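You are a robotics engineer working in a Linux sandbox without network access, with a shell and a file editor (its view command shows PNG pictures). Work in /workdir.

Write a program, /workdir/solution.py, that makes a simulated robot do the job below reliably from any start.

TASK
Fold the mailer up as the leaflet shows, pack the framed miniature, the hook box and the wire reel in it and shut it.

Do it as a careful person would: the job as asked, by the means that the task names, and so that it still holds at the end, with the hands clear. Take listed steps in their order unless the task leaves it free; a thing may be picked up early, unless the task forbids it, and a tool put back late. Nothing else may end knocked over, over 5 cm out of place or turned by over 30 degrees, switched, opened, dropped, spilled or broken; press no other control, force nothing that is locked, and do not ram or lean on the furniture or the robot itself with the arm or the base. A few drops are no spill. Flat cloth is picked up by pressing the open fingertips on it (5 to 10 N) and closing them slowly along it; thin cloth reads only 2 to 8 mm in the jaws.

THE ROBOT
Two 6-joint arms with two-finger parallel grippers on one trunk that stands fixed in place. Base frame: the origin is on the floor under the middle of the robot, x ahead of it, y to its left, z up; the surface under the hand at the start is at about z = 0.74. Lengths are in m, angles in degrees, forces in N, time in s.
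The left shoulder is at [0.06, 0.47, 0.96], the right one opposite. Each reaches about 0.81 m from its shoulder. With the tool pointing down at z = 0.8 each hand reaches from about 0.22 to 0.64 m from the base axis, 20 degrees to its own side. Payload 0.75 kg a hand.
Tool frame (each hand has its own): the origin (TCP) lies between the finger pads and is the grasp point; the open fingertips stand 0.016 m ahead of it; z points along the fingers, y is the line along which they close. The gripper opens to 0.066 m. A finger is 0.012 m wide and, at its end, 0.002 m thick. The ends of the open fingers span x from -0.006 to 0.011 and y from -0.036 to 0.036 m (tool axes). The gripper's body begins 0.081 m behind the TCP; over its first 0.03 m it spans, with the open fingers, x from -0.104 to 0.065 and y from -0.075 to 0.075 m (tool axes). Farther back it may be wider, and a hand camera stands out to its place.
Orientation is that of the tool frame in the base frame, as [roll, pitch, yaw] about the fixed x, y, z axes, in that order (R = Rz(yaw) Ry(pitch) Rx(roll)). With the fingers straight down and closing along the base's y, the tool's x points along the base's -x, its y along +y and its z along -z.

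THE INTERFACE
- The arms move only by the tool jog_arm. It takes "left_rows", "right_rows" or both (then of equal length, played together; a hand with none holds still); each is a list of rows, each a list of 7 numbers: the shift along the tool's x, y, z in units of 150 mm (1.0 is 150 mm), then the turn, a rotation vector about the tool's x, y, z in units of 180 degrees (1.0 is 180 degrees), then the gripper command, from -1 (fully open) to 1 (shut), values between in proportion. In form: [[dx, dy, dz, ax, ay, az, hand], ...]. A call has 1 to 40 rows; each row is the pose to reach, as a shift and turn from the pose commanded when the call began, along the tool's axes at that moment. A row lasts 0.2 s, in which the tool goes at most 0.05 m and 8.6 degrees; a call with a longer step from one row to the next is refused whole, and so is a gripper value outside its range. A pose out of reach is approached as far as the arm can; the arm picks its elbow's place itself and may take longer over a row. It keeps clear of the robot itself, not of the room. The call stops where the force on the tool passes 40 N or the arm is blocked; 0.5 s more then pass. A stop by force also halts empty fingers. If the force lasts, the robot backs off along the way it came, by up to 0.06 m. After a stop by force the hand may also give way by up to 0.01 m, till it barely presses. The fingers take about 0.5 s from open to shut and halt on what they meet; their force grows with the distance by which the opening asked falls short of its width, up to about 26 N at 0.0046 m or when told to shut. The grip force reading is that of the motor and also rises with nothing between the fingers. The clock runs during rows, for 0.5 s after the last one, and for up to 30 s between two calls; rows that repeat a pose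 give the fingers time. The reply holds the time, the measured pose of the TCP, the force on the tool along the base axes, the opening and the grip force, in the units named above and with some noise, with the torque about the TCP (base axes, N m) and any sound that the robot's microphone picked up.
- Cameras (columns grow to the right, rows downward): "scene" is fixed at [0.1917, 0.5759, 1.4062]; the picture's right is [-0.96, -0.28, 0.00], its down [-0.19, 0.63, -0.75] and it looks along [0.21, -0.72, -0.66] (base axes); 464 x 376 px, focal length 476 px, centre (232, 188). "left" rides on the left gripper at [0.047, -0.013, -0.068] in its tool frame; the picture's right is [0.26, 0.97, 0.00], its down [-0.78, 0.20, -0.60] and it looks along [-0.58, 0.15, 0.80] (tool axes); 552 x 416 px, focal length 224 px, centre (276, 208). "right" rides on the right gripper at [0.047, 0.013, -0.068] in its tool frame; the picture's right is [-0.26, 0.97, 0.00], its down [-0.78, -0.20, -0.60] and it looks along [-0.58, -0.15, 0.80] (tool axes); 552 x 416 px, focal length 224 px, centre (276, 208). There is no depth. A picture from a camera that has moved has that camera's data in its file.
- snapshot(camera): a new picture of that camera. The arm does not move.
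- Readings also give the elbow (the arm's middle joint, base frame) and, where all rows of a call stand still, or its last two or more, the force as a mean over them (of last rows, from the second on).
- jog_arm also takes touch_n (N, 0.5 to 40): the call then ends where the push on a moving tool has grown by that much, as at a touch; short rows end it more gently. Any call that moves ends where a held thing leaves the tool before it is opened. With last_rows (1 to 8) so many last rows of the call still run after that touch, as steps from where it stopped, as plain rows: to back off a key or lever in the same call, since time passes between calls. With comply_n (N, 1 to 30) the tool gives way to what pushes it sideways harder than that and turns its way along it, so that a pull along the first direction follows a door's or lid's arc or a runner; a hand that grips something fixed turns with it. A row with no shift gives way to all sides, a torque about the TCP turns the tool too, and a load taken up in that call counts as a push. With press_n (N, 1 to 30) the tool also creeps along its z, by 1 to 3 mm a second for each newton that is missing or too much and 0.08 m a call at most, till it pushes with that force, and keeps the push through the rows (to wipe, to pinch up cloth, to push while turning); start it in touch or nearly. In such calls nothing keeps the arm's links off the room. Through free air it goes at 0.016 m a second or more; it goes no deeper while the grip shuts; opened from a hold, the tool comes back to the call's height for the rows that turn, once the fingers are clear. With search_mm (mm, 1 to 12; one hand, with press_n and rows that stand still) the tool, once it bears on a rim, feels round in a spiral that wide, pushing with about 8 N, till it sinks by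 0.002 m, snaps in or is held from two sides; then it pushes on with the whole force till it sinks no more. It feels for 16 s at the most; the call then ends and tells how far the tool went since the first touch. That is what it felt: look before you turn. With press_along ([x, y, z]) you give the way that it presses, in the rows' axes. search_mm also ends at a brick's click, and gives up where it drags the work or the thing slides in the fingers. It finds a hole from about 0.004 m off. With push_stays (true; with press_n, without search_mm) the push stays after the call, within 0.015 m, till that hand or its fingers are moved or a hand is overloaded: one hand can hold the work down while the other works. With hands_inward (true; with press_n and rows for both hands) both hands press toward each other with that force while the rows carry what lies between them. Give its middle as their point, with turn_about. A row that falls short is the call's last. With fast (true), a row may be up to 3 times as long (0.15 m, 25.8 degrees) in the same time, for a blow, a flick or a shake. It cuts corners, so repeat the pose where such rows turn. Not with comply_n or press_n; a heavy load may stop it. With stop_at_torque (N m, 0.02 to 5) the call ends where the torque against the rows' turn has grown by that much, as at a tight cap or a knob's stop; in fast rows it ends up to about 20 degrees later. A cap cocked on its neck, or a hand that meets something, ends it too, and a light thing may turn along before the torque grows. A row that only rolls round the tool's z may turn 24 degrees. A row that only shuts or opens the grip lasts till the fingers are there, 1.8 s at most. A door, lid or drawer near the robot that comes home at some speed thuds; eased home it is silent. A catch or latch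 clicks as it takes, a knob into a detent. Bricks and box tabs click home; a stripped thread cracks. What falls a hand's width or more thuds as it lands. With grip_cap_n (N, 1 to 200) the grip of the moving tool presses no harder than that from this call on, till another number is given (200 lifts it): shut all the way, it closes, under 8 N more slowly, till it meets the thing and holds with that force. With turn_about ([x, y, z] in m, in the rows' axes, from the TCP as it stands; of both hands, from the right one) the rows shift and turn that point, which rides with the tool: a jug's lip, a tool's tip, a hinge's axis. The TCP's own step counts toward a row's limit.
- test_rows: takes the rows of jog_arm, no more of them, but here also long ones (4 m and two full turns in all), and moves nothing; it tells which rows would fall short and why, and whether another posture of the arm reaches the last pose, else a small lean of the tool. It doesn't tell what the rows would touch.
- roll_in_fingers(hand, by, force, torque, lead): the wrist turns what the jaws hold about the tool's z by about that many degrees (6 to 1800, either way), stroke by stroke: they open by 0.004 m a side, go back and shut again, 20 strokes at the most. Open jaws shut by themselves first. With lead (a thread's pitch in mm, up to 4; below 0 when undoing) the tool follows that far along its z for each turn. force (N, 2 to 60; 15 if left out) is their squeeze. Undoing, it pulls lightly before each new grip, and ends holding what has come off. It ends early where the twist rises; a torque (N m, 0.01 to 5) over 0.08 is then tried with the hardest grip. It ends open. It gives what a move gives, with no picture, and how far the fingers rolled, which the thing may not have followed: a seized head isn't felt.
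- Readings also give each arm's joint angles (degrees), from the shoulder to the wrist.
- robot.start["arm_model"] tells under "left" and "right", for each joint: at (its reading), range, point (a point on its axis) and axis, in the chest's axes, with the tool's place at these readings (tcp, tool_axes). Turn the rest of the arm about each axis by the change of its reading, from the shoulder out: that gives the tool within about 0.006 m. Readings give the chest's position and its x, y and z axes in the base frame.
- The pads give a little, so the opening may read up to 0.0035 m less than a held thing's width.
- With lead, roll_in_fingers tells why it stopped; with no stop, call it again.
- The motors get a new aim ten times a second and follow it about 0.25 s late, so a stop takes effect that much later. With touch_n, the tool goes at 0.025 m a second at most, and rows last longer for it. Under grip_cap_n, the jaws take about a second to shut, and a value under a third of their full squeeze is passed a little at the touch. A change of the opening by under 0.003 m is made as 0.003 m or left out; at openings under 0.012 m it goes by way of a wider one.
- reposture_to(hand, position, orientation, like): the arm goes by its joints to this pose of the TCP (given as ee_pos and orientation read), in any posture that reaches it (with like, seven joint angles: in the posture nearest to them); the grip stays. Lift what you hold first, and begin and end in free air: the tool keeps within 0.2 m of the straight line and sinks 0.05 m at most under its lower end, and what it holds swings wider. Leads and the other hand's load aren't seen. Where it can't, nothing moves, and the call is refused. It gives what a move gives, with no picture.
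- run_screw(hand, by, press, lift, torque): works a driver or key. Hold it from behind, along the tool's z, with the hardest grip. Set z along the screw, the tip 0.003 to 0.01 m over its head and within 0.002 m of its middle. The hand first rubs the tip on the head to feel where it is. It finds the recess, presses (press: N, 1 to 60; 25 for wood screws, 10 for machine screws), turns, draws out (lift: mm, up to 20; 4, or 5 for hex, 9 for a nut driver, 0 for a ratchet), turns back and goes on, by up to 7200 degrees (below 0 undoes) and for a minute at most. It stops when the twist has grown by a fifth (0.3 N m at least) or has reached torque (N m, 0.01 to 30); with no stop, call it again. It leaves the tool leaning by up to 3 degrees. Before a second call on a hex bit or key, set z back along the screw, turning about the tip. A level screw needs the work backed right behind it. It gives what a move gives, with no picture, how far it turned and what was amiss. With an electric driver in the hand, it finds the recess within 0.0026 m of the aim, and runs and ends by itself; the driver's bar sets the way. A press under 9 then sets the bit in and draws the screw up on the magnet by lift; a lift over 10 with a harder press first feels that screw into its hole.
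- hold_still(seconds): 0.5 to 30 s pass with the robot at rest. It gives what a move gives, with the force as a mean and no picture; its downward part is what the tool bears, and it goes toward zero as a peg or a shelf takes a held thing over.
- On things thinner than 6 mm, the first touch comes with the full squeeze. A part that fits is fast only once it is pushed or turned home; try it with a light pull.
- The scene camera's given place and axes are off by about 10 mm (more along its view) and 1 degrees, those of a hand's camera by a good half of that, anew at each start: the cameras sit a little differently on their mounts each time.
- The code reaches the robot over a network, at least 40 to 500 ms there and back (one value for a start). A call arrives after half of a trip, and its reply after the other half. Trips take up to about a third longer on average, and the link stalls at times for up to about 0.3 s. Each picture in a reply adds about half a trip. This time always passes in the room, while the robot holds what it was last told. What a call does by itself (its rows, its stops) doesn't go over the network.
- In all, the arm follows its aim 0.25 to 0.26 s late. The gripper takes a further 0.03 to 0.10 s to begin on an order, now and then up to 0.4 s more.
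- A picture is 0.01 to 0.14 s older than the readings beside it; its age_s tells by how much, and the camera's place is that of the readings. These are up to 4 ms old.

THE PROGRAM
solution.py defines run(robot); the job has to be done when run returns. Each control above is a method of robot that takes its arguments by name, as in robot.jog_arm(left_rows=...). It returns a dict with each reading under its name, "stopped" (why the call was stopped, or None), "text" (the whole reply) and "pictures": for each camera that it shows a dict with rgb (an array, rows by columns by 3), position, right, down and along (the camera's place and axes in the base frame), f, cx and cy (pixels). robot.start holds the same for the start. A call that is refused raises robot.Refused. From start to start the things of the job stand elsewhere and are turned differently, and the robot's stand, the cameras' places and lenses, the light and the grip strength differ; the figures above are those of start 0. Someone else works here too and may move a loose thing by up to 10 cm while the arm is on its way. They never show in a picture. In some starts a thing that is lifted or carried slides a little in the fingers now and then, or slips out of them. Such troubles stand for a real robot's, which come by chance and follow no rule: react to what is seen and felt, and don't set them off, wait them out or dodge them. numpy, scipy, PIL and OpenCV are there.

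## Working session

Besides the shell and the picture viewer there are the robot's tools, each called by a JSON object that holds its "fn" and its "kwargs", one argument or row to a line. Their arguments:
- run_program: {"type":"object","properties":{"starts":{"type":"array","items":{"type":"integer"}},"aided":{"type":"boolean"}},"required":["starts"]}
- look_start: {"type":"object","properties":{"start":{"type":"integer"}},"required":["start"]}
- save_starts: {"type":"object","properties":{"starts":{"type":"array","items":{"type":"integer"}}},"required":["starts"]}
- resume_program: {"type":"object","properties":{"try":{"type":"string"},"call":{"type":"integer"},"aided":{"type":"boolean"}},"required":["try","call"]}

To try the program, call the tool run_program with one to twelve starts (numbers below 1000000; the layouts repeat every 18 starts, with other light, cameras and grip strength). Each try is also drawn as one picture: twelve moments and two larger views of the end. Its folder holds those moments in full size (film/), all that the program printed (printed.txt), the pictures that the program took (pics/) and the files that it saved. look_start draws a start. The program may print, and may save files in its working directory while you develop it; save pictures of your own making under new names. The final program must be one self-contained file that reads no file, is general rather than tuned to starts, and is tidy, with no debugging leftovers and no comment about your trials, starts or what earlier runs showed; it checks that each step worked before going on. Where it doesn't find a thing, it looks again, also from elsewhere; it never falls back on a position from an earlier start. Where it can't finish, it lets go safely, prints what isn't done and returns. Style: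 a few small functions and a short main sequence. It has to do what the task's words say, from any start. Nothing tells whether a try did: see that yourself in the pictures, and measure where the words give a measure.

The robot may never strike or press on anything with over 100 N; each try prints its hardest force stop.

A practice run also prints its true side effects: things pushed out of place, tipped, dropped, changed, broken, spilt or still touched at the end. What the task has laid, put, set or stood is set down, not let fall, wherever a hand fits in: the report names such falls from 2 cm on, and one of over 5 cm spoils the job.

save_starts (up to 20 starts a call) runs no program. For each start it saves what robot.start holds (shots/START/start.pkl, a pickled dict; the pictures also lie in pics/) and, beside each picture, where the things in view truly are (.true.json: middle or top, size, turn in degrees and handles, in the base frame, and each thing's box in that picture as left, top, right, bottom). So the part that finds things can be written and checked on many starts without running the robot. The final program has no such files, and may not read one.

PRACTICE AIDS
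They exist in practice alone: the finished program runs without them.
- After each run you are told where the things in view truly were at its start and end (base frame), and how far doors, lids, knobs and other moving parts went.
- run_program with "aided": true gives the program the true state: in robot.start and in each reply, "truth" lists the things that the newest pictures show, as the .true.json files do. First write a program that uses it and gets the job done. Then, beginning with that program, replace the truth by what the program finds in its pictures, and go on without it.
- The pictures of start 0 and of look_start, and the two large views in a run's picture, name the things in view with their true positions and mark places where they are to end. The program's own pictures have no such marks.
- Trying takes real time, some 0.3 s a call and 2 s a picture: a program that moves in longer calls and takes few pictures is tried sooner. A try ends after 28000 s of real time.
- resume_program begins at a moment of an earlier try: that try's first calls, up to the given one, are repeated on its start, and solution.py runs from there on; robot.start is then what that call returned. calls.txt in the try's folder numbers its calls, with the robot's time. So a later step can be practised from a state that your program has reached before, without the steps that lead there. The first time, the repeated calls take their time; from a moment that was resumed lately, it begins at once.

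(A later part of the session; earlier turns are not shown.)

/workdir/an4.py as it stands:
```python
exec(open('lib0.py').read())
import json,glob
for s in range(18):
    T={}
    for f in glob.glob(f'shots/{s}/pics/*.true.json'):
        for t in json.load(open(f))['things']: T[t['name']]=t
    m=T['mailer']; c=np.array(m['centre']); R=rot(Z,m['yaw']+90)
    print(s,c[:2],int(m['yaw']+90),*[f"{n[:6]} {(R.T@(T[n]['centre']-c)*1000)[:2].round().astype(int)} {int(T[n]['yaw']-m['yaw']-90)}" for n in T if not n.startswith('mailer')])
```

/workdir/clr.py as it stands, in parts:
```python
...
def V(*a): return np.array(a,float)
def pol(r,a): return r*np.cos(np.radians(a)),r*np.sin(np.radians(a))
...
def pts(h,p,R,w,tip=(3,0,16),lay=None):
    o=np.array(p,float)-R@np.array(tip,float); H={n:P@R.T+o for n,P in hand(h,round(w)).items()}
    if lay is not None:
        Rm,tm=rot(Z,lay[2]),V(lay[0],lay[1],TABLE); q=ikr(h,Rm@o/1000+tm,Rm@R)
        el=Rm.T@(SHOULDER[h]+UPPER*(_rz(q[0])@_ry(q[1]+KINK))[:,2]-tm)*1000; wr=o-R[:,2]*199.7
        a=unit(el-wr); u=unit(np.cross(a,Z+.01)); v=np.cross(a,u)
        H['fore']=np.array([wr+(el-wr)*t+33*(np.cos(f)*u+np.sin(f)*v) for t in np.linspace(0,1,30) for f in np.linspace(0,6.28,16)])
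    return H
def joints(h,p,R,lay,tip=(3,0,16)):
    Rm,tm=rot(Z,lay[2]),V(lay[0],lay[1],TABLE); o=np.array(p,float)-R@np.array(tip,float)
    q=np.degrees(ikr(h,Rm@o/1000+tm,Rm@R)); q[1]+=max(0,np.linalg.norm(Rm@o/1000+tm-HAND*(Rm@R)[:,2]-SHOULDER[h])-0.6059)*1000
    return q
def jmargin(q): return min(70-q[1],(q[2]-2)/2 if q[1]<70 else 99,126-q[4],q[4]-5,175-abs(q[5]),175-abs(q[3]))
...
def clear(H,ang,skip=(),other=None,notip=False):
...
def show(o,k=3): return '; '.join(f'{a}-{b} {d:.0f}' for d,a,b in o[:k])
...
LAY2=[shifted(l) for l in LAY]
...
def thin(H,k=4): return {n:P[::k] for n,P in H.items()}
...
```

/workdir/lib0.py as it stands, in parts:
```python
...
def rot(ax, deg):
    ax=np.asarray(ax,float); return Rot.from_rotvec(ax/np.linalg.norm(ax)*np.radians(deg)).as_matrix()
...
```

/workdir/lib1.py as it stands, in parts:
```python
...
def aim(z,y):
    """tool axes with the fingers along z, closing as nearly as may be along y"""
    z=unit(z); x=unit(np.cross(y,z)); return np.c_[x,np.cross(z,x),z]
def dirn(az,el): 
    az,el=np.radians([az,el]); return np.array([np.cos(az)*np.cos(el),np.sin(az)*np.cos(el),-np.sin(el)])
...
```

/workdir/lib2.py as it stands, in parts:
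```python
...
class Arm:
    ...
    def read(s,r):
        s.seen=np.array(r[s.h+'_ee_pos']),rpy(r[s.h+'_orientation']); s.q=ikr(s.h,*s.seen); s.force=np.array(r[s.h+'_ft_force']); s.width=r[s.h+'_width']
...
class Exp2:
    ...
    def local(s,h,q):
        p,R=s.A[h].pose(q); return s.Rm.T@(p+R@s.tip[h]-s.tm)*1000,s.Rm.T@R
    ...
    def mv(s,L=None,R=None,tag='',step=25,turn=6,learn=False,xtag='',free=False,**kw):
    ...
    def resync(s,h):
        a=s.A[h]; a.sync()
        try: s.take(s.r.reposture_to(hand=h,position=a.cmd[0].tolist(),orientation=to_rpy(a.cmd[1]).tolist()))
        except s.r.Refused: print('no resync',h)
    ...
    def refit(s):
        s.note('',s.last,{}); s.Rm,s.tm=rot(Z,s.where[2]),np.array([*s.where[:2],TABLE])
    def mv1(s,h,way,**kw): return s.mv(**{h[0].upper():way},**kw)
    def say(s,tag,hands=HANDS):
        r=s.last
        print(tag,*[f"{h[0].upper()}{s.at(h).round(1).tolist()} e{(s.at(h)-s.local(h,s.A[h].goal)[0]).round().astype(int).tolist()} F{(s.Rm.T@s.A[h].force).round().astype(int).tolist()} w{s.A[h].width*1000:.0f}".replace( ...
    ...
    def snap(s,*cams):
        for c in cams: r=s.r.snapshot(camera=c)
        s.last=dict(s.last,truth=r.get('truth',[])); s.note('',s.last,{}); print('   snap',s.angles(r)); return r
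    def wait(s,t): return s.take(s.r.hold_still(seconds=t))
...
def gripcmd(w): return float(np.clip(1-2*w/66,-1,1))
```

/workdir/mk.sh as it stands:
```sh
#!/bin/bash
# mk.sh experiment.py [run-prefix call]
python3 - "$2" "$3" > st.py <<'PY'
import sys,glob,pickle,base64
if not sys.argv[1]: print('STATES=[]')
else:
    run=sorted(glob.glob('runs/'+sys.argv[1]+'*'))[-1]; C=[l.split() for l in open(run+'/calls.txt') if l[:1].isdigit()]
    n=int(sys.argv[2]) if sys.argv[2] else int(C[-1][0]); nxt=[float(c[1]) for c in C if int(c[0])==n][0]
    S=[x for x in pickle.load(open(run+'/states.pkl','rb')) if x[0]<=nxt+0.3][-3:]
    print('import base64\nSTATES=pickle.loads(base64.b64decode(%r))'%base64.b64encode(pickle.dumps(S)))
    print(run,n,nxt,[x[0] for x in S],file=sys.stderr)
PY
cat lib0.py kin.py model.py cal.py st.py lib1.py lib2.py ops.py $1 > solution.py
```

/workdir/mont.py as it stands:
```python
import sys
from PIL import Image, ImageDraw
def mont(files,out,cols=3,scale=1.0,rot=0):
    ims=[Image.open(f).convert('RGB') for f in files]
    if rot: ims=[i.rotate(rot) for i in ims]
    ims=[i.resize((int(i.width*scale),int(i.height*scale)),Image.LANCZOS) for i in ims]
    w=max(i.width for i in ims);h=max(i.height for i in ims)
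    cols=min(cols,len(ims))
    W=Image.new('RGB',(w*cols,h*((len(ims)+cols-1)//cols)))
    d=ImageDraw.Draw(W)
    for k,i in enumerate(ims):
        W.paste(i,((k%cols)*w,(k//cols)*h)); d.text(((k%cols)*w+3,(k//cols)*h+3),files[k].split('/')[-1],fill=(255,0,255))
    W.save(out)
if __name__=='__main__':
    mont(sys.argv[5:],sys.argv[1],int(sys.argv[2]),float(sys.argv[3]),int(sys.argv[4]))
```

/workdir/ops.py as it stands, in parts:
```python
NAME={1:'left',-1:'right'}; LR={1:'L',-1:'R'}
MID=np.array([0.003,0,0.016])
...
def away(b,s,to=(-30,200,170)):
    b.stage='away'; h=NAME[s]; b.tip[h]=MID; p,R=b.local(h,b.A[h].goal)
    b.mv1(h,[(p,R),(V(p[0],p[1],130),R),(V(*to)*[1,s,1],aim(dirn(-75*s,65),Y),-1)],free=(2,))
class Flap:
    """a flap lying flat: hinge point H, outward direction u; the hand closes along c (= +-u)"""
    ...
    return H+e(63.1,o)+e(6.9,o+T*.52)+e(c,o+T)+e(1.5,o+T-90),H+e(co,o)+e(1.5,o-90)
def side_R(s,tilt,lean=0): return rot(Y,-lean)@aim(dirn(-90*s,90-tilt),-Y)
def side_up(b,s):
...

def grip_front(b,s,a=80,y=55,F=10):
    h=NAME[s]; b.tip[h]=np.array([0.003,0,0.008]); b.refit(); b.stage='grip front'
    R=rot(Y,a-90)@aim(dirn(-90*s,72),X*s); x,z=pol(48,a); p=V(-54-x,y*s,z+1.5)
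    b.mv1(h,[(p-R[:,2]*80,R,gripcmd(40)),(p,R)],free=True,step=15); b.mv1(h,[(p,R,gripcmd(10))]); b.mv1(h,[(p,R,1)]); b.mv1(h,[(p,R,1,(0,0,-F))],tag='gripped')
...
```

```bash
cd /workdir && python3 -c "
import pickle
s=pickle.load(open('shots/2/start.pkl','rb'))
for j in s['arm_model']['left']['joints'] if 'joints' in s['arm_model']['left'] else s['arm_model']['left'].items(): print(j)
"
cat > t2.py <<'EOF'
from clr import *
def chain(o,T,c,co=45):
    e=lambda r,a:V(*pol(r,a)); H=V(103.2,1.5)
    return H+e(63.1,o)+e(6.9,o+T*.52)+e(c,o+T)+e(1.5,o+T-90),H+e(co,o)+e(1.5,o-90)
W=[(25,30,35,28,45,8),(70,60,28,30,42,2),(86,110,35,18,42,0),(89,150,40,4,29,0),(90,180,40,0,10,0)]
for s,h in ((1,'left'),(-1,'right')):
  for flip in (1,-1):
    for lean in (14,22,30):
      out=[];J=[]
      for o,T,c,tilt,w,off in W:
        (y,z),_=chain(o,T,c); R=rot(Y,-lean)@aim(dirn(-90*s,90-tilt),Y*flip)
        p=V(-5,(y+off)*s,z)+rot(Y,-lean)@V(0,*pol(w/2,-tilt))*[1,s,1]
        k='L' if s>0 else 'R'
        a=dict(front=82,back=87,fearL=90,fearR=90,bearL=90,bearR=90); a.update({'outer'+k:o,'top'+k:T*.52,'inner'+k:T*.48})
        out.append(clear(thin(pts(h,p,R,w),2),a,skip=('base','outer'+k,'top'+k,'inner'+k),notip=True)[0])
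        J.append([jmargin(joints(h,p,R,l)) for l in LAY2])
      print(h,flip,lean,' '.join(f'{a}-{b} {d:.0f}' for d,a,b in out),np.min(J,0).round().astype(int).tolist())
EOF
python3 t2.py
```

```text
('at', [55.19, 33.43, 0.0, 46.63, 0.06, 101.31, 54.79])
('range', [[-175.0, 175.0], [-104.0, 70.0], [0.0, 0.0], [2.0, 178.0], [-175.0, 175.0], [-105.0, 126.0], [-175.0, 175.0]])
('point', [[0.06, 0.47, -0.048], [0.06, 0.47, 0.0], [0.06, 0.47, 0.0], [0.1827, 0.2935, 0.2175], [0.2952, 0.1317, 0.252], [0.3514, 0.0509, 0.2693], [0.3499, 0.0529, 0.1646]])
('axis', [[0.0, 0.0, -1.0], [0.8211, 0.5708, 0.0], [0.0, 0.0, 0.0], [0.8211, 0.5708, 0.0], [-0.5623, 0.8088, -0.1725], [0.8212, 0.5707, -0.001], [0.0146, -0.0192, 0.9997]])
('slides', [False, False, False, False, False, False, False])
('tcp', [0.3486, 0.0547, 0.0696])
('tool_axes', [[-0.9999, 0.0062, 0.0139], [0.0065, 0.9998, 0.0191], [-0.0138, 0.0192, -0.9997]])
left 1 14 f+-table 45 f--fearL 42 f+-fearL 11 brk-lid 0 brk-lid 0 [10, 18, 8, 6, 5, -2, 24, 2, 2, 6, 21, 20, 17, 23, 5, 7, -1, 8]
left 1 22 f+-table 45 f--fearL 40 f+-fearL 11 f+-fearL 4 f+-fearL 4 [1, 21, -2, -2, 13, 3, 24, 7, 10, -2, 23, 9, 8, 22, 12, -1, 2, -3]
left 1 30 f+-table 44 f--fearL 38 f+-fearL 11 f+-fearL 4 f+-fearL 4 [-1, 12, -4, 5, 11, 3, 11, 2, 5, 3, 12, -1, 3, 10, 16, 5, -2, 2]
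left -1 14 f--table 45 cam-wingL 35 f--fearL 11 f--fearL 4 f--fearL 4 [7, 0, -1, 6, 6, -3, 2, 2, 3, 5, 4, 10, 17, 8, -2, 6, -2, 1]
left -1 22 f--table 44 f+-fearL 40 f--fearL 11 f--fearL 4 f--fearL 4 [0, 9, -3, -2, 14, 4, -1, 11, 11, -1, 15, 8, 7, 11, 4, -2, 3, -3]
left -1 30 f--table 44 f+-fearL 38 f--fearL 11 f+-front 4 f+-front 0 [0, 11, -4, 6, 15, 11, -5, 21, 19, 4, 11, -2, 3, 9, 10, 6, 12, 4]
right 1 14 f--table 45 f+-fearR 42 f--fearR 11 brk-lid 0 brk-lid 0 [12, -2, 16, 12, 22, 18, 4, 23, 22, 14, -5, 1, 6, -3, 8, 12, 17, 12]
right 1 22 f--table 45 f+-fearR 40 f--fearR 11 f--fearR 4 f--fearR 4 [3, -4, 7, 1, 10, 7, 8, 11, 11, 3, -2, 1, -1, 3, 9, 1, 5, 0]
right 1 30 f--table 44 f+-fearR 38 f--fearR 11 f--fearR 4 f--fearR 4 [5, 5, 3, 2, 3, -4, 3, 2, 2, 2, -2, 7, 3, -2, 6, 2, -3, 2]
right -1 14 f+-table 45 cam-wingR 35 f+-fearR 11 f+-fearR 4 f+-fearR 4 [11, -2, 11, -3, 12, 5, 5, 3, 5, 13, -4, 1, 5, -3, 9, -4, -3, 8]
right -1 22 f+-table 44 f--fearR 40 f+-fearR 11 f+-fearR 4 f+-fearR 4 [2, -2, 6, 0, 9, 6, 14, 10, 10, 2, 7, 1, -2, 6, 18, 0, -2, -1]
right -1 30 f+-table 44 f--fearR 38 f+-fearR 11 f--front 4 f--front 0 [5, 16, 4, 3, 3, -3, 23, 2, 2, 3, 17, 8, 4, 16, 27, 3, -4, 3]
```

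```bash
cd /workdir && cat > t2.py <<'EOF'
from clr import *
# leading tip y,z, opening, tilt, (o,T)
W=[(170,85,66,0,(42,40)),(100,88,66,0,(70,60)),(75,75,66,0,(80,90)),(66,55,66,0,(80,115)),(72,38,45,0,(85,145)),(85,27,25,0,(88,165)),(95,25,10,0,(90,180))]
for s,h in ((1,'left'),(-1,'right')):
  for flip in (1,-1):
    for lean in (10,14,22,28):
      out=[];J=[]
      for y,z,w,tilt,(o,T) in W:
        R=rot(Y,-lean)@aim(dirn(-90*s,90-tilt),Y*flip)
        p=V(-5,y*s,z)+rot(Y,-lean)@V(0,*pol(w/2,-tilt))*[1,s,1]
        k='L' if s>0 else 'R'
        a=dict(front=82,back=87,fearL=90,fearR=90,bearL=90,bearR=90); a.update({'outer'+k:o,'top'+k:T*.52,'inner'+k:T*.48})
        out.append(clear(thin(pts(h,p,R,w),2),a,skip=('base','outer'+k,'top'+k,'inner'+k),notip=True)[0])
        J.append([jmargin(joints(h,p,R,l)) for l in LAY2])
      print(h,flip,lean,' '.join(f'{a}-{b} {d:.0f}' for d,a,b in out if d<12),np.min(J,0).round().astype(int).tolist())
EOF
python3 t2.py
```

```text
left 1 10 brk-tuck 0 brk-tuck 0 brk-lid 0 brk-lid 0 brk-lid 0 [22, 16, 34, 12, 18, 27, 22, 24, 21, 23, 18, 36, 36, 21, -2, 10, 21, 16]
left 1 14 brk-tuck 0 brk-tuck 0 brk-tuck 0 brk-lid 0 brk-lid 0 [23, 18, 35, 13, 18, 27, 24, 24, 21, 24, 21, 31, 32, 23, 6, 11, 22, 17]
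left 1 22 brk-tuck 12 brk-tuck 11 brk-tuck 10 f+-fearL 9 f+-fearL 4 [24, 22, 33, 15, 17, 28, 27, 23, 21, 25, 24, 23, 25, 26, 14, 13, 22, 19]
left 1 28 f--front 6 f+-fearL 4 [25, 24, 32, 16, 16, 27, 22, 22, 20, 25, 26, 17, 21, 24, 18, 14, 22, 19]
left -1 10 f--fearL 9 f--fearL 4 [22, 17, 34, 12, 18, 27, 12, 24, 21, 24, 19, 26, 35, 19, -3, 11, 22, 16]
left -1 14 f--fearL 9 f--fearL 4 [23, 19, 35, 14, 18, 27, 14, 24, 21, 25, 21, 30, 31, 22, -3, 12, 22, 18]
left -1 22 f+-front 8 f--fearL 4 [24, 23, 33, 15, 17, 28, 20, 23, 21, 25, 25, 22, 24, 27, -3, 14, 22, 19]
left -1 28 f+-front 10 f+-front 2 f+-front 1 [25, 24, 32, 16, 16, 27, 21, 22, 20, 25, 25, 17, 21, 23, -2, 14, 22, 19]
right 1 10 brk-tuck 2 brk-tuck 0 brk-lid 0 brk-lid 0 brk-lid 0 [30, 32, 35, 25, 28, 32, 38, 31, 29, 31, 34, 28, 30, 37, 40, 25, 29, 27]
right 1 14 brk-tuck 2 brk-tuck 0 brk-tuck 0 brk-lid 0 brk-lid 0 [27, 31, 34, 21, 23, 28, 39, 25, 24, 27, 33, 29, 31, 36, 40, 21, 25, 23]
right 1 22 brk-tuck 11 brk-tuck 10 f--fearR 9 f--fearR 4 [22, 32, 27, 16, 12, 21, 41, 16, 15, 21, 35, 29, 32, 37, 38, 15, 18, 19]
right 1 28 f+-front 6 f--fearR 4 [20, 34, 24, 12, 8, 15, 39, 10, 9, 18, 37, 29, 32, 39, 37, 11, 12, 15]
right -1 10 f+-fearR 9 f+-fearR 4 [29, 31, 36, 23, 1, 23, 38, 8, 7, 30, 33, 29, 31, 37, 40, 21, 19, 26]
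right -1 14 f+-fearR 9 f+-fearR 4 [26, 31, 33, 21, 3, 27, 39, 10, 9, 26, 33, 29, 31, 36, 40, 20, 23, 23]
right -1 22 f--front 8 f+-fearR 4 [22, 32, 27, 16, 7, 20, 40, 15, 14, 21, 34, 29, 32, 37, 38, 15, 17, 18]
right -1 28 f--front 10 f--front 2 f--front 1 [20, 34, 24, 11, 7, 14, 39, 9, 8, 17, 37, 29, 31, 39, 36, 11, 11, 15]
```

```bash
cd /workdir && python3 - <<'EOF'
s=open('ops.py').read()
a=s.index('def side_R'); e=s.index('def grip_front')
s=s[:a]+'''def side_R(s,tilt,lean=0): return rot(Y,-lean)@aim(dirn(-90*s,90-tilt),Y)
def side_up(b,s,x=-2):
    h=NAME[s]; f=Flap(b,s,(x,169*s),(0,s),(0,1)); P,R,r,F=f.at,f.R(75),65,7; b.stage='side lift'
    b.mv1(h,[(P(r+6,100),R,-1),(P(r+6,8),R)],free=True)
    b.mv1(h,[(P(r+6,0),R),(P(r+5,0),R,-1,(0,0,-4)),(P(r,0),R,-1,-f.u*F-4*Z)],step=3)
    b.mv1(h,[(P(*pol(r,a)),R,-1,f.H-P(*pol(F,a))) for a in (9,22,35)],step=4,tag='lifted')
    Q=lambda y,z,tilt,lean:(V(x,y*s,z),side_R(s,tilt,lean),-1)
    W=[(205,42,18,0),(180,52,18,4),(150,72,14,12),(115,84,8,22),(85,86,4,24),(72,76,0,24)]
    for w in W: b.mv1(h,[Q(*w)],step=8,tag=str(w[:2]))
    b.wait(5); b.mv1(h,[Q(*w) for w in W[-2:1:-1]]+[Q(175,95,5,20)],step=10,tag='rest'); b.mv1(h,[Q(180,140,0,20),Q(245,140,0,20)],tag='off')
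def side_roll(b,s,x=-2,n=99):
    h=NAME[s]; b.tip[h]=MID; b.refit(); b.stage='roll'; R=side_R(s,0,24)
    P=lambda y,z,w:(V(x,(y+w/2)*s,z),R,gripcmd(w))
    W=[(185,130,66),(180,85,66),(140,85,66),(100,86,66),(75,75,66),(66,55,66),(72,38,45),(82,27,30),(90,25,18),(94,25,10)]
    b.mv1(h,[P(*w) for w in W[:2]])
    for w in W[2:n]: b.mv1(h,[P(*w)],step=6,tag=str(w))

'''+s[e:]
open('ops.py','w').write(s)
EOF
cat > e16.py <<'EOF'
def run(robot):
    b=Exp2(robot,2,(0.348,-0.011,3.0))
    b.snap('scene','left','right')
    away(b,1); b.resync('left'); b.snap('left')
    side_up(b,1); b.snap('scene','left')
    side_roll(b,1); b.snap('scene','left')
EOF
./mk.sh e16.py
```

```text
(no output)
```

{"fn": "resume_program", "kwargs": {
  "try": "runs/032_start2",
  "call": 125,
  "aided": true
}}

```text
start 2: the program ran to its end; ended at 420 s after 34 calls; force stops 0; side effects: mailer right back ear is still touched; picture: runs/035_start2/film.png
truly, at the start (base frame, m): mailer middle [0.348, -0.009, 0.741], turned -86.0 degrees; framed miniature middle [0.528, 0.241, 0.748], turned 60.0 degrees; mailer inside top [0.352, -0.008, 0.743], turned -86.0 degrees; hook box middle [0.414, -0.351, 0.748], turned -44.0 degrees; wire reel middle [0.52, -0.318, 0.748], turned -110.0 degrees; mailer right inner wall middle [0.363, -0.212, 0.741], turned to 0.0 degrees (shut 90.0, open 0.0); mailer right wall top middle [0.36, -0.178, 0.741], turned to 0.0 degrees (shut 90.0, open 0.0); mailer right outer wall middle [0.358, -0.143, 0.741], turned to -0.0 degrees (shut 90.0, open 0.0); mailer right back ear middle [0.441, -0.126, 0.741], turned to 0.0 degrees (shut 90.0, open 0.0); mailer right front ear middle [0.273, -0.138, 0.741], turned to -0.0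 degrees (shut 90.0, open 0.0); mailer left outer wall middle [0.339, 0.126, 0.741], turned to -0.0 degrees (shut 90.0, open 0.0); mailer left back ear middle [0.423, 0.121, 0.741], turned to 0.0 degrees (shut 90.0, open 0.0); mailer right lid wing middle [0.525, -0.112, 0.741], turned to 0.0 degrees (shut 90.0, open 0.0); mailer left wall top middle [0.336, 0.161, 0.741], turned to 0.0 degrees (shut 90.0, open 0.0); mailer back wall middle [0.434, -0.003, 0.741], turned to -0.0 degrees (shut 90.0, open 0.0); mailer left front ear middle [0.255, 0.109, 0.741], turned to -0.0 degrees (shut 90.0, open 0.0)
truly, at the end (base frame, m): mailer middle [0.349, -0.017, 0.741], turned -86.0 degrees; framed miniature middle [0.528, 0.241, 0.748], turned 60.0 degrees; mailer inside top [0.353, -0.017, 0.743], turned -86.0 degrees; hook box middle [0.414, -0.351, 0.748], turned -44.0 degrees; wire reel middle [0.52, -0.318, 0.748], turned -110.0 degrees; mailer right back ear middle [0.388, -0.114, 0.773], turned to 91.8 degrees (shut 90.0, open 0.0); mailer left front ear middle [0.306, 0.08, 0.776], turned to 89.5 degrees (shut 90.0, open 0.0); mailer left back ear middle [0.374, 0.083, 0.773], turned to 92.5 degrees (shut 90.0, open 0.0); mailer left outer wall middle [0.34, 0.117, 0.741], turned to -0.0 degrees (shut 90.0, open 0.0); mailer right outer wall middle [0.358, -0.152, 0.742], turned to 0.0 degrees (shut 90.0, open 0.0); mailer right front ear middle [0.319, -0.119, 0.776], turned to 90.9 degrees (shut 90.0, open 0.0); mailer left wall top middle [0.337, 0.152, 0.742], turned to 4.1 degrees (shut 90.0, open 0.0); mailer right lid wing middle [0.418, -0.128, 0.857], turned to 0.1 degrees (shut 90.0, open 0.0); mailer right wall top middle [0.361, -0.187, 0.742],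 turned to -0.0 degrees (shut 90.0, open 0.0); mailer left inner wall middle [0.335, 0.181, 0.759], turned to 30.0 degrees (shut 90.0, open 0.0); mailer left lid wing middle [0.402, 0.102, 0.857], turned to 0.1 degrees (shut 90.0, open 0.0)
truly, parts that move: mailer right inner wall turns from 90 (shut) to 0 (open) degrees: 0 at the start, 0 to 0 on the way, -0 at the end; mailer right wall top turns from 90 (shut) to 0 (open) degrees: 0 at the start, 0 to 0 on the way, -0 at the end; mailer right outer wall turns from 90 (shut) to 0 (open) degrees: -0 at the start, -0 to -0 on the way, 0 at the end; mailer right back ear turns from 90 (shut) to 0 (open) degrees: 0 at the start, 0 to 92.3 on the way, 91.8 at the end; mailer right front ear turns from 90 (shut) to 0 (open) degrees: -0 at the start, -0 to 91 on the way, 90.9 at the end; mailer left outer wall turns from 90 (shut) to 0 (open) degrees: -0 at the start, -0.1 to 5.7 on the way, -0 at the end; mailer left back ear turns from 90 (shut) to 0 (open) degrees: 0 at the start, 0 to 92.6 on the way, 92.5 at the end; mailer right lid wing turns from 90 (shut) to 0 (open) degrees: 0 at the start, 0 to 0.1 on the way, 0.1 at the end
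no resync right
   snap front=80 back=86 fearL=90 bearL=93 fearR=91 bearR=89 M[0,0,1] -1 t0
   snap  M[0,0,1] -1 t0
lifted L[-3.6,223.0,35.1] e[-2,1,-2] F[-1,6,-2] w66 outerL=6 topL=11 innerL=10 bearR=91 M[2,-5,1] 1 t0
(205, 42) L[-1.0,213.4,40.1] e[1,8,-2] F[-1,6,0] w66 outerL=-0 topL=18 innerL=21 M[4,-8,1] 1 t0
(180, 52) L[2.8,179.7,60.5] e[5,0,9] F[-2,4,8] w66 topL=10 innerL=64 bearR=92 M[7,-11,1] 1 t0
(150, 72) L[-1.9,149.5,72.4] e[0,0,0] F[-2,3,0] w66 topL=4 M[2,-8,1] 2 t0
(115, 84) L[-2.8,114.7,83.8] e[-1,0,0] F[-1,4,1] w66  M[2,-8,1] 2 t0
(85, 86) L[-2.0,84.4,86.0] e[0,-1,0] F[-2,5,1] w66  M[2,-7,1] 2 t0
(72, 76) L[-3.0,71.4,75.2] e[-1,-1,-1] F[-2,4,1] w66  M[2,-7,1] 2 t0
rest L[-2.7,175.9,94.3] e[-1,1,-1] F[3,-4,-2] w66 innerL=30 M[1,-7,1] 2 t0
off L[-1.3,246.0,139.3] e[1,1,-1] F[2,-3,-1] w66  M[1,-7,1] 2 t0
   snap  M[1,-7,1] 2 t0
(140, 85, 66) L[-2.6,172.7,84.8] e[-1,0,0] F[-1,3,1] w66 
(100, 86, 66) L[-2.7,133.1,85.6] e[-1,0,0] F[-2,4,1] w66 
(75, 75, 66) L[-2.5,108.3,75.3] e[-1,0,0] F[-1,4,1] w66 
(66, 55, 66) L[-2.1,97.9,55.0] e[0,-1,0] F[-1,5,2] w66 
(72, 38, 45) L[-1.7,94.3,37.7] e[0,0,0] F[-1,4,2] w45 
(82, 27, 30) L[-2.7,98.5,25.4] e[-1,1,-2] F[0,0,1] w30 
(90, 25, 18) L[-2.2,100.0,22.9] e[0,1,-2] F[0,-1,2] w18 
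(94, 25, 10) L[-1.9,101.0,22.5] e[0,2,-3] F[0,0,3] w10 
   snap
```

```bash
cd /workdir && cat > t2.py <<'EOF'
from clr import *
for s,h in ((1,'left'),(-1,'right')):
  for y,z,tilt,lean in [(240,0,15,0),(197,58,15,0),(235,3,30,0),(235,3,30,-10),(235,3,25,0),(210,30,28,0),(188,46,25,0),(150,68,16,8),(115,84,8,20),(85,86,4,24),(72,76,0,24)]:
        R=rot(Y,-lean)@aim(dirn(-90*s,90-tilt),Y); w=66
        p=V(-2,y*s,z)-R[:,1]*s*33
        k='L' if s>0 else 'R'
        a=dict(front=82,back=87,fearL=90,fearR=90,bearL=90,bearR=90)
        o=clear(thin(pts(h,p,R,w),2),a,skip=('base','outer'+k,'top'+k,'inner'+k),notip=True)
        o=[c for c in o if c[2]!='table']
        print(h,y,z,tilt,lean,show(o,1),np.round([jmargin(joints(h,p,R,l)) for l in LAY2]).astype(int).tolist())
EOF
python3 t2.py
```

```text
left 240 0 15 0 rail-wingL 34 [30, 23, 22, 31, 20, 20, 21, 17, 19, 26, 23, 34, 28, 24, -36, 31, 23, 31]
left 197 58 15 0 f--wingL 30 [38, 26, 33, 34, 33, 32, 25, 31, 32, 38, 26, 42, 37, 27, -31, 33, 35, 35]
left 235 3 30 0 rail-wingL 50 [24, 24, 22, 20, 3, 13, 21, 5, 5, 20, 24, 38, 32, 24, -43, 20, 13, 22]
left 235 3 30 -10 rail-wingL 39 [34, 18, 33, 32, 14, 24, 13, 16, 17, 32, 17, 34, 38, 17, -78, 32, 25, 33]
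left 235 3 25 0 rail-wingL 42 [25, 24, 20, 22, 7, 13, 21, 6, 7, 21, 24, 36, 30, 24, -39, 23, 14, 24]
left 210 30 28 0 f--wingL 31 [27, 26, 23, 25, 9, 15, 24, 8, 9, 23, 26, 39, 33, 26, -36, 25, 16, 26]
left 188 46 25 0 f--wingL 30 [31, 26, 25, 31, 18, 20, 25, 16, 17, 27, 26, 39, 34, 27, -33, 31, 22, 31]
left 150 68 16 8 brk-tuck 39 [36, 28, 28, 31, 37, 31, 30, 33, 35, 34, 29, 32, 29, 31, -3, 30, 35, 33]
left 115 84 8 20 brk-tuck 9 [32, 28, 35, 23, 26, 36, 33, 32, 29, 33, 30, 27, 28, 33, 18, 21, 31, 27]
left 85 86 4 24 brk-tuck 16 [25, 24, 38, 11, 14, 28, 31, 22, 19, 26, 27, 31, 34, 30, 18, 8, 22, 17]
left 72 76 0 24 brk-tuck 14 [18, 18, 32, -12, -7, 21, 27, 14, 9, 19, 21, 36, 39, 25, 15, -18, 13, 7]
right 240 0 15 0 rail-wingR 36 [23, 9, 28, 27, 38, 32, 4, 37, 38, 26, 7, 21, 23, 9, 3, 27, 31, 25]
right 197 58 15 0 f+-wingR 30 [32, 22, 37, 35, 46, 40, 19, 44, 45, 35, 21, 33, 34, 22, 19, 35, 39, 34]
right 235 3 30 0 f+-wingR 50 [29, 19, 30, 35, 36, 38, 13, 36, 37, 32, 17, 16, 20, 15, 12, 36, 39, 33]
right 235 3 30 -10 rail-wingR 42 [39, 26, 38, 42, 31, 36, 19, 31, 32, 41, 24, 27, 31, 23, 17, 42, 37, 42]
right 235 3 25 0 rail-wingR 44 [26, 13, 28, 32, 37, 36, 6, 37, 38, 29, 11, 15, 19, 10, 3, 32, 36, 29]
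right 210 30 28 0 f+-wingR 31 [29, 15, 31, 35, 40, 39, 4, 40, 41, 32, 12, 18, 22, 11, 0, 36, 39, 33]
right 188 46 25 0 f+-wingR 30 [30, 14, 32, 35, 43, 39, 6, 42, 44, 33, 12, 22, 25, 12, 4, 35, 39, 33]
right 150 68 16 8 f+-fearR 40 [24, 18, 29, 25, 35, 31, 21, 35, 34, 26, 19, 30, 30, 21, 23, 25, 29, 24]
right 115 84 8 20 brk-tuck 10 [24, 31, 31, 19, 21, 24, 40, 22, 21, 24, 34, 38, 39, 36, 43, 19, 21, 21]
right 85 86 4 24 brk-tuck 16 [31, 40, 37, 24, 20, 28, 44, 23, 22, 29, 43, 31, 34, 44, 41, 23, 25, 26]
right 72 76 0 24 brk-tuck 14 [36, 45, 36, 29, 23, 33, 38, 27, 26, 35, 43, 24, 28, 39, 35, 28, 30, 32]
```

```bash
cd /workdir && python3 - <<'EOF'
s=open('ops.py').read()
a=s.index('def side_up'); e=s.index('def side_roll')
s=s[:a]+'''def side_lift(b,s,x=-2,top=62,F=6):
    h=NAME[s]; f=Flap(b,s,(x,169*s),(0,s),(0,1)); P,R,r=f.at,f.R(75),65; b.stage='side lift'
    b.mv1(h,[(P(r+6,100),R,-1),(P(r+6,8),R)],free=True)
    b.mv1(h,[(P(r+6,0),R),(P(r+5,0),R,-1,(0,0,-4)),(P(r,0),R,-1,-f.u*F-4*Z)],step=3)
    b.mv1(h,[(P(*pol(r-a/30,a)),R,-1,f.H-P(*pol(F,a))) for a in np.linspace(0,top,6)[1:]],step=4); b.wait(3); b.say('lifted',[h])
    b.mv1(h,[(P(*pol(r+8,a)),R) for a in (top,top*.6,top*.3)]+[(P(r+8,3),f.R(60))],step=6,tag='rest')
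def side_up(b,s,x=-2):
    h=NAME[s]; b.refit(); b.stage='side up'
    Q=lambda y,z,tilt,lean:(V(x,y*s,z),side_R(s,tilt,lean),-1)
    W=[(222,8,30,0),(208,27,28,0),(188,46,25,0),(150,68,16,8),(115,84,8,21),(82,82,4,24)]
    for w in W: b.mv1(h,[Q(*w)],step=8,tag=str(w[:2]))
    b.wait(5); b.mv1(h,[Q(*w) for w in W[-2:2:-1]]+[Q(175,95,5,20)],step=10,tag='rest'); b.mv1(h,[Q(180,140,0,20),Q(245,140,0,20)],tag='off')
'''+s[e:]
open('ops.py','w').write(s)
EOF
cat > e16.py <<'EOF'
def run(robot):
    b=Exp2(robot,2,(0.348,-0.011,3.0))
    b.snap('scene','left','right')
    away(b,1); b.resync('left'); b.snap('left')
    side_lift(b,1); side_up(b,1); b.snap('scene','left')
    side_roll(b,1); b.snap('scene','left')
EOF
./mk.sh e16.py; python3 an4.py
```

```text
0 [ 0.347 -0.091] -1 framed [154 299] 33 hook b [ 211 -218] -147 wire r [ 122 -204] 96
1 [ 0.355 -0.106] -20 framed [116 424] 122 hook b [ 261 -157] 76 wire r [  79 -304] 52
2 [ 0.348 -0.009] 4 framed [197 237] 56 hook b [  42 -346] -48 wire r [ 150 -320] -114
3 [ 0.351 -0.139] 3 framed [148 356] 67 hook b [ -23 -323] 2 wire r [ -98 -263] 123
4 [ 0.361 -0.108] 20 framed [244 333] 140 hook b [ 118 -324] 29 wire r [ -12 -295] 68
5 [ 0.289 -0.073] 11 framed [188 297] -34 hook b [ 252 -299] -108 wire r [ 110 -232] 106
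6 [ 0.343 -0.057] -28 framed [-26 405] 104 hook b [ 309 -215] 197 wire r [332 -78] -71
7 [ 0.305 -0.096] 19 framed [281 379] -119 hook b [ -16 -317] 74 wire r [ 159 -263] 8
8 [ 0.345 -0.097] 18 framed [252 243] -56 hook b [ -85 -339] 14 wire r [ 115 -231] 5
9 [ 0.323 -0.084] 3 framed [103 309] 170 hook b [ 251 -240] 36 wire r [ 166 -222] -114
10 [ 0.311 -0.074] -22 framed [108 366] -80 hook b [ 229 -190] -142 wire r [ 148 -252] -47
11 [0.376 0.04 ] -10 framed [139 266] -80 hook b [ 101 -330] 55 wire r [   9 -368] 0
12 [0.364 0.034] -5 framed [108 261] -127 hook b [ 102 -454] 135 wire r [  58 -304] -73
13 [ 0.373 -0.07 ] -22 framed [ 79 350] 154 hook b [ 121 -201] 116 wire r [  16 -314] -114
14 [ 0.412 -0.097] -39 framed [  0 466] 114 hook b [ 215 -278] 149 wire r [ 305 -129] 106
15 [ 0.335 -0.147] 3 framed [160 231] -124 hook b [  37 -282] 165 wire r [ 144 -226] -75
16 [ 0.339 -0.097] 10 framed [314 306] -16 hook b [ 143 -224] 101 wire r [ 229 -318] -162
17 [ 0.344 -0.122] 1 framed [108 413] 121 hook b [ 331 -279] -21 wire r [ 298 -180] -64
```

{"fn": "resume_program", "kwargs": {
  "try": "runs/032_start2",
  "call": 125,
  "aided": true
}}

```text
start 2: the program ran to its end; ended at 432 s after 36 calls; force stops 0; side effects: mailer front is still touched; mailer right back ear is still touched; mailer left side is still touched; mailer left inner is still touched; picture: runs/036_start2/film.png
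truly, at the start (base frame, m): mailer middle [0.348, -0.009, 0.741], turned -86.0 degrees; framed miniature middle [0.528, 0.241, 0.748], turned 60.0 degrees; mailer inside top [0.352, -0.008, 0.743], turned -86.0 degrees; hook box middle [0.414, -0.351, 0.748], turned -44.0 degrees; wire reel middle [0.52, -0.318, 0.748], turned -110.0 degrees; mailer right inner wall middle [0.363, -0.212, 0.741], turned to 0.0 degrees (shut 90.0, open 0.0); mailer right wall top middle [0.36, -0.178, 0.741], turned to 0.0 degrees (shut 90.0, open 0.0); mailer right outer wall middle [0.358, -0.143, 0.741], turned to -0.0 degrees (shut 90.0, open 0.0); mailer right back ear middle [0.441, -0.126, 0.741], turned to 0.0 degrees (shut 90.0, open 0.0); mailer right front ear middle [0.273, -0.138, 0.741], turned to -0.0 degrees (shut 90.0, open 0.0); mailer left outer wall middle [0.339, 0.126, 0.741], turned to -0.0 degrees (shut 90.0, open 0.0); mailer left back ear middle [0.423, 0.121, 0.741], turned to 0.0 degrees (shut 90.0, open 0.0); mailer right lid wing middle [0.525, -0.112, 0.741], turned to 0.0 degrees (shut 90.0, open 0.0); mailer left wall top middle [0.336, 0.161, 0.741], turned to 0.0 degrees (shut 90.0, open 0.0); mailer back wall middle [0.434, -0.003, 0.741], turned to -0.0 degrees (shut 90.0, open 0.0); mailer left front ear middle [0.255, 0.109, 0.741], turned to -0.0 degrees (shut 90.0, open 0.0)
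truly, at the end (base frame, m): mailer middle [0.35, -0.017, 0.741], turned -87.0 degrees; framed miniature middle [0.528, 0.241, 0.748], turned 60.0 degrees; mailer inside top [0.353, -0.017, 0.743], turned -87.0 degrees; hook box middle [0.414, -0.351, 0.748], turned -44.0 degrees; wire reel middle [0.52, -0.318, 0.748], turned -110.0 degrees; mailer left inner wall middle [0.344, 0.079, 0.776], turned to 111.3 degrees (shut 90.0, open 0.0); mailer left outer wall middle [0.344, 0.086, 0.773], turned to 90.0 degrees (shut 90.0, open 0.0); mailer right back ear middle [0.387, -0.114, 0.773], turned to 91.3 degrees (shut 90.0, open 0.0); mailer left wall top middle [0.344, 0.083, 0.806], turned to 67.5 degrees (shut 90.0, open 0.0); mailer left front ear middle [0.309, 0.081, 0.775], turned to 90.2 degrees (shut 90.0, open 0.0); mailer right outer wall middle [0.357, -0.152, 0.742], turned to 0.0 degrees (shut 90.0, open 0.0); mailer right front ear middle [0.32, -0.118, 0.775], turned to 90.9 degrees (shut 90.0, open 0.0); mailer right lid wing middle [0.417, -0.128, 0.857], turned to 0.1 degrees (shut 90.0, open 0.0); mailer right wall top middle [0.359, -0.186, 0.742], turned to -0.0 degrees (shut 90.0, open 0.0); mailer left lid wing middle [0.405, 0.102, 0.857], turned to 0.1 degrees (shut 90.0, open 0.0); mailer back wall middle [0.406, -0.014, 0.773], turned to 86.2 degrees (shut 90.0, open 0.0)
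truly, parts that move: mailer right inner wall turns from 90 (shut) to 0 (open) degrees: 0 at the start, 0 to 0 on the way, -0 at the end; mailer right wall top turns from 90 (shut) to 0 (open) degrees: 0 at the start, 0 to 0 on the way, -0 at the end; mailer right outer wall turns from 90 (shut) to 0 (open) degrees: -0 at the start, -0 to 0.1 on the way, 0 at the end; mailer right back ear turns from 90 (shut) to 0 (open) degrees: 0 at the start, 0 to 91.3 on the way, 91.3 at the end; mailer right front ear turns from 90 (shut) to 0 (open) degrees: -0 at the start, -0 to 91 on the way, 90.9 at the end; mailer left outer wall turns from 90 (shut) to 0 (open) degrees: -0 at the start, -0.1 to 90.5 on the way, 90 at the end; mailer left back ear turns from 90 (shut) to 0 (open) degrees: 0 at the start, 0 to 92.6 on the way, 89.6 at the end; mailer right lid wing turns from 90 (shut) to 0 (open) degrees: 0 at the start, 0 to 0.1 on the way, 0.1 at the end
no resync right
   snap front=80 back=86 fearL=90 bearL=93 fearR=91 bearR=89 M[0,0,1] -1 t0
   snap  M[0,0,1] -1 t0
lifted L[-2.4,204.2,51.7] e[0,6,-4] F[-4,8,7] w66 topL=33 innerL=20 bearR=91 M[2,-6,1] 1 t0
rest L[-3.6,243.1,2.1] e[-2,1,-1] F[0,-2,2] w66 topL=13 innerL=6 M[2,-6,1] 1 t0
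(222, 8) L[-1.9,222.7,7.7] e[0,1,0] F[-3,3,2] w66 
(208, 27) L[-1.4,208.9,26.8] e[1,1,0] F[1,0,-4] w66 outerL=5 topL=22 innerL=12
(188, 46) L[-1.9,190.2,45.7] e[0,2,0] F[1,1,-3] w66 outerL=14 topL=29 innerL=16 M[0,0,2] 0 t0
(150, 68) L[0.0,152.8,67.9] e[2,3,0] F[-3,6,2] w66 outerL=30 topL=57 innerL=20
(115, 84) L[0.1,116.9,84.5] e[2,2,1] F[-1,6,1] w66 outerL=57 topL=59 innerL=16
(82, 82) L[0.3,83.4,83.6] e[2,1,2] F[-1,6,2] w66 outerL=81
rest L[-3.2,176.7,94.3] e[-1,2,-1] F[2,-2,-2] w66 outerL=45 topL=32 innerL=8
off L[-1.8,245.4,140.1] e[0,0,0] F[1,-4,0] w66 
   snap 
(140, 85, 66) L[-2.2,173.0,85.2] e[0,0,0] F[-1,4,1] w66 outerL=59 topL=39 innerL=10
(100, 86, 66) L[-1.4,134.2,86.5] e[1,1,0] F[-2,5,1] w66 outerL=81 topL=41
(75, 75, 66) L[0.9,109.4,76.0] e[3,1,1] F[-2,6,3] w66 outerL=90 topL=60 innerL=17 fearL=93
(66, 55, 66) L[1.0,97.8,58.4] e[3,-1,3] F[-1,4,4] w66 topL=72 innerL=36 fearL=95
(72, 38, 45) L[-1.8,90.8,41.1] e[0,-4,3] F[-1,3,4] w45 outerL=88 topL=74 innerL=60 fearL=89 M[0,1,1] 1 t0
(82, 27, 30) L[-2.8,95.1,28.4] e[-1,-2,1] F[0,-2,3] w31 outerL=89 topL=70 innerL=86 bearL=91 M[0,1,1] 1 t0
(90, 25, 18) L[-2.3,97.9,26.8] e[0,-1,2] F[0,-1,5] w18 topL=69 innerL=99 bearL=90
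(94, 25, 10) L[-1.4,100.5,25.8] e[1,2,1] F[-3,2,8] w10 outerL=90 innerL=110 fearL=90
   snap topL=68 innerL=111
```

```bash
cd /workdir && ls runs/036_start2/pics | tail -4; tail -3 runs/036_start2/calls.txt; python3 mont.py v/a.png 2 1.3 0 $(ls runs/036_start2/pics/*.png | tail -2)
```

```text
201_scene.json
201_scene.png
202_left.json
202_left.png
158 430.7 s jog_arm
159 431.2 s snapshot
160 431.8 s snapshot
```

View /workdir/v/a.png

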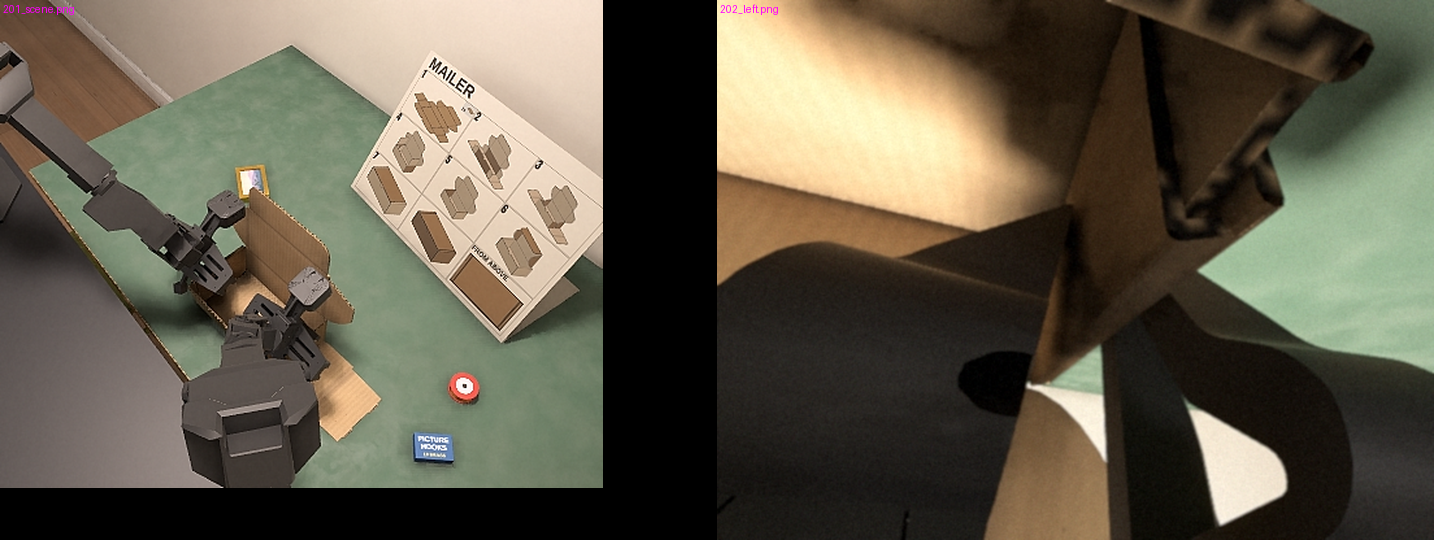

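```bash
cd /workdir && cat > e17.py <<'EOF'
def run(robot):
    b=Exp2(robot,2,(0.348,-0.011,3.0))
    p,R=b.local('left',b.A['left'].goal)
    r=b.mv(L=[(p,R,1)],tag='squeeze'); print(r['text'][:1500]); print([k for k in r])
    r=b.mv(L=[(p,R,gripcmd(40))],tag='open'); b.wait(2); b.say('w')
    r=b.mv(L=[(p-R[:,2]*70,R)],tag='up'); b.snap('left','scene')
EOF
./mk.sh e17.py 036 158; python3 chk.py 036 6
```

```text
356  R:cam-fearR 0; R:cam-front 0; R:f--bearR 0; R:f+-bearR 1; R:f+-fearR 2; R:f--fearR 4
392 (222, 8) L:f+-innerL 2
400 (115, 84) L:f+-innerL 4~
416 roll L:f--innerL 2
424 (66, 55, 66) L:f--innerL 4~
426 (72, 38, 45) L:f--innerL 0~; L:f+-outerL 6
428 (82, 27, 30) L:f+-topL 5~
430 (90, 25, 18) L:f+-outerL 1; L:f+-topL 3; L:f+-fearL 4
431 (94, 25, 10) L:f--topL 3; L:f--fearL 3runs/036_start2 158 430.7 [429.5, 430.7, 430.7]
```

{"fn": "resume_program", "kwargs": {
  "try": "runs/036_start2",
  "call": 158,
  "aided": true
}}

```text
start 2: the program ran to its end; ended at 438 s after 6 calls; force stops 0; side effects: mailer right back ear is still touched; picture: runs/037_start2/film.png
truly, at the start (base frame, m): mailer middle [0.348, -0.009, 0.741], turned -86.0 degrees; framed miniature middle [0.528, 0.241, 0.748], turned 60.0 degrees; mailer inside top [0.352, -0.008, 0.743], turned -86.0 degrees; hook box middle [0.414, -0.351, 0.748], turned -44.0 degrees; wire reel middle [0.52, -0.318, 0.748], turned -110.0 degrees; mailer right inner wall middle [0.363, -0.212, 0.741], turned to 0.0 degrees (shut 90.0, open 0.0); mailer right wall top middle [0.36, -0.178, 0.741], turned to 0.0 degrees (shut 90.0, open 0.0); mailer right outer wall middle [0.358, -0.143, 0.741], turned to -0.0 degrees (shut 90.0, open 0.0); mailer right back ear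 middle [0.441, -0.126, 0.741], turned to 0.0 degrees (shut 90.0, open 0.0); mailer right front ear middle [0.273, -0.138, 0.741], turned to -0.0 degrees (shut 90.0, open 0.0); mailer left outer wall middle [0.339, 0.126, 0.741], turned to -0.0 degrees (shut 90.0, open 0.0); mailer left back ear middle [0.423, 0.121, 0.741], turned to 0.0 degrees (shut 90.0, open 0.0); mailer right lid wing middle [0.525, -0.112, 0.741], turned to 0.0 degrees (shut 90.0, open 0.0); mailer left wall top middle [0.336, 0.161, 0.741], turned to 0.0 degrees (shut 90.0, open 0.0); mailer back wall middle [0.434, -0.003, 0.741], turned to -0.0 degrees (shut 90.0, open 0.0); mailer left front ear middle [0.255, 0.109, 0.741], turned to -0.0 degrees (shut 90.0, open 0.0)
truly, at the end (base frame, m): mailer middle [0.349, -0.015, 0.741], turned -87.0 degrees; framed miniature middle [0.528, 0.241, 0.748], turned 60.0 degrees; mailer inside top [0.353, -0.015, 0.743], turned -87.0 degrees; hook box middle [0.414, -0.351, 0.748], turned -44.0 degrees; wire reel middle [0.52, -0.318, 0.748], turned -110.0 degrees; mailer right back ear middle [0.387, -0.113, 0.773], turned to 90.7 degrees (shut 90.0, open 0.0); mailer right outer wall middle [0.356, -0.15, 0.742], turned to 0.0 degrees (shut 90.0, open 0.0); mailer right front ear middle [0.318, -0.117, 0.776], turned to 90.9 degrees (shut 90.0, open 0.0); mailer left front ear middle [0.308, 0.083, 0.776], turned to 89.6 degrees (shut 90.0, open 0.0); mailer right lid wing middle [0.417, -0.127, 0.857], turned to 0.1 degrees (shut 90.0, open 0.0); mailer right wall top middle [0.358, -0.185, 0.742], turned to -0.0 degrees (shut 90.0, open 0.0); mailer left lid wing middle [0.404, 0.103, 0.857], turned to 0.1 degrees (shut 90.0, open 0.0); mailer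 left back ear middle [0.376, 0.085, 0.773], turned to 92.8 degrees (shut 90.0, open 0.0); mailer back wall middle [0.405, -0.012, 0.773], turned to 86.3 degrees (shut 90.0, open 0.0); mailer left outer wall middle [0.342, 0.12, 0.742], turned to 0.5 degrees (shut 90.0, open 0.0); mailer right inner wall middle [0.36, -0.219, 0.742], turned to -0.0 degrees (shut 90.0, open 0.0)
truly, parts that move: mailer right inner wall turns from 90 (shut) to 0 (open) degrees: 0 at the start, 0 to 0 on the way, -0 at the end; mailer right wall top turns from 90 (shut) to 0 (open) degrees: 0 at the start, 0 to 0 on the way, -0 at the end; mailer right outer wall turns from 90 (shut) to 0 (open) degrees: -0 at the start, -0 to -0 on the way, 0 at the end; mailer right back ear turns from 90 (shut) to 0 (open) degrees: 0 at the start, 0 to 90.9 on the way, 90.7 at the end; mailer right front ear turns from 90 (shut) to 0 (open) degrees: -0 at the start, -0 to 91 on the way, 90.9 at the end; mailer left outer wall turns from 90 (shut) to 0 (open) degrees: -0 at the start, -0 to 0.6 on the way, 0.5 at the end; mailer left back ear turns from 90 (shut) to 0 (open) degrees: 0 at the start, 0 to 92.8 on the way, 92.8 at the end; mailer right lid wing turns from 90 (shut) to 0 (open) degrees: 0 at the start, 0 to 0.1 on the way, 0.1 at the end
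squeeze L[-1.3,101.6,22.9] e[1,3,-2] F[0,-1,3] w2 back=86 fearL=92 bearL=92 fearR=91 bearR=91 M[0,2,1] 0 t0
clock: 431.2
left_ee_pos: [0.3327, 0.0791, 0.7786]
left_orientation: [-178.1, 22.2, -177.2]
left_ft_force: [0.1, -0.9, 2.8]
left_ft_torque: [0.01, 0.13, 0.03]
left_width: 0.0016
left_grasp_force: 31.3
left_joint angles: [63.1, 34.8, 0.0, 99.4, -31.7, 38.9, 89.1]
left_elbow: [0.1601, 0.2741, 1.1731]
right_ee_pos: [0.3778, -0.1087, 0.7843]
right_orientation: [-177.6, 40.3, -172.6]
right_ft_force: [1.5, -0.5, 4.3]
right_ft_torque: [0.01, 0.02, -0.03]
right_width: 0.0018
right_grasp_force: 31.4
right_joint angles: [61.9, 34.2, 0.0, 108.3, -70.5, 35.7, 114.5]
right_elbow: [0.1629, -0.2778, 1.1751]
left joints allow a turn about the tool's z of: [260.0, -80.0]
chest position: [-0.0001, 0.0001, 0.96]
chest axes: [[1.0, 0.0, 0.0001], [0.0, 1.0, 0.0], [-0.0001, 0.0, 1.0]]
['stopped', 'text', 'clock', 'left_ee_pos', 'left_orientation', 'left_ft_force', 'left_ft_torque', 'left_width', 'left_grasp_force', 'left_joint angles', 'left_elbow', 'right_ee_pos', 'right_orientation', 'right_ft_force', 'right_ft_torque', 'right_width', 'right_grasp_force', 'right_joint angles', 'right_elbow', "left joints allow a turn about the tool's z of", 'chest position', 'chest axes', 'truth', 'pictures']
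open L[-0.7,101.6,22.9] e[1,3,-2] F[0,0,1] w40 fearL=90 M[0,2,1] 0 t0
w L[-0.8,102.0,22.5] e[1,3,-2] F[1,0,1] w40 R[35.6,-97.5,30.4] e[2,-4,0] F[0,-1,4] w2  M[0,2,1] 0 t0
up L[-31.5,98.7,88.2] e[-1,0,-1] F[1,-4,-2] w40  M[0,2,1] 0 t0
   snap  M[0,2,1] 0 t0
```

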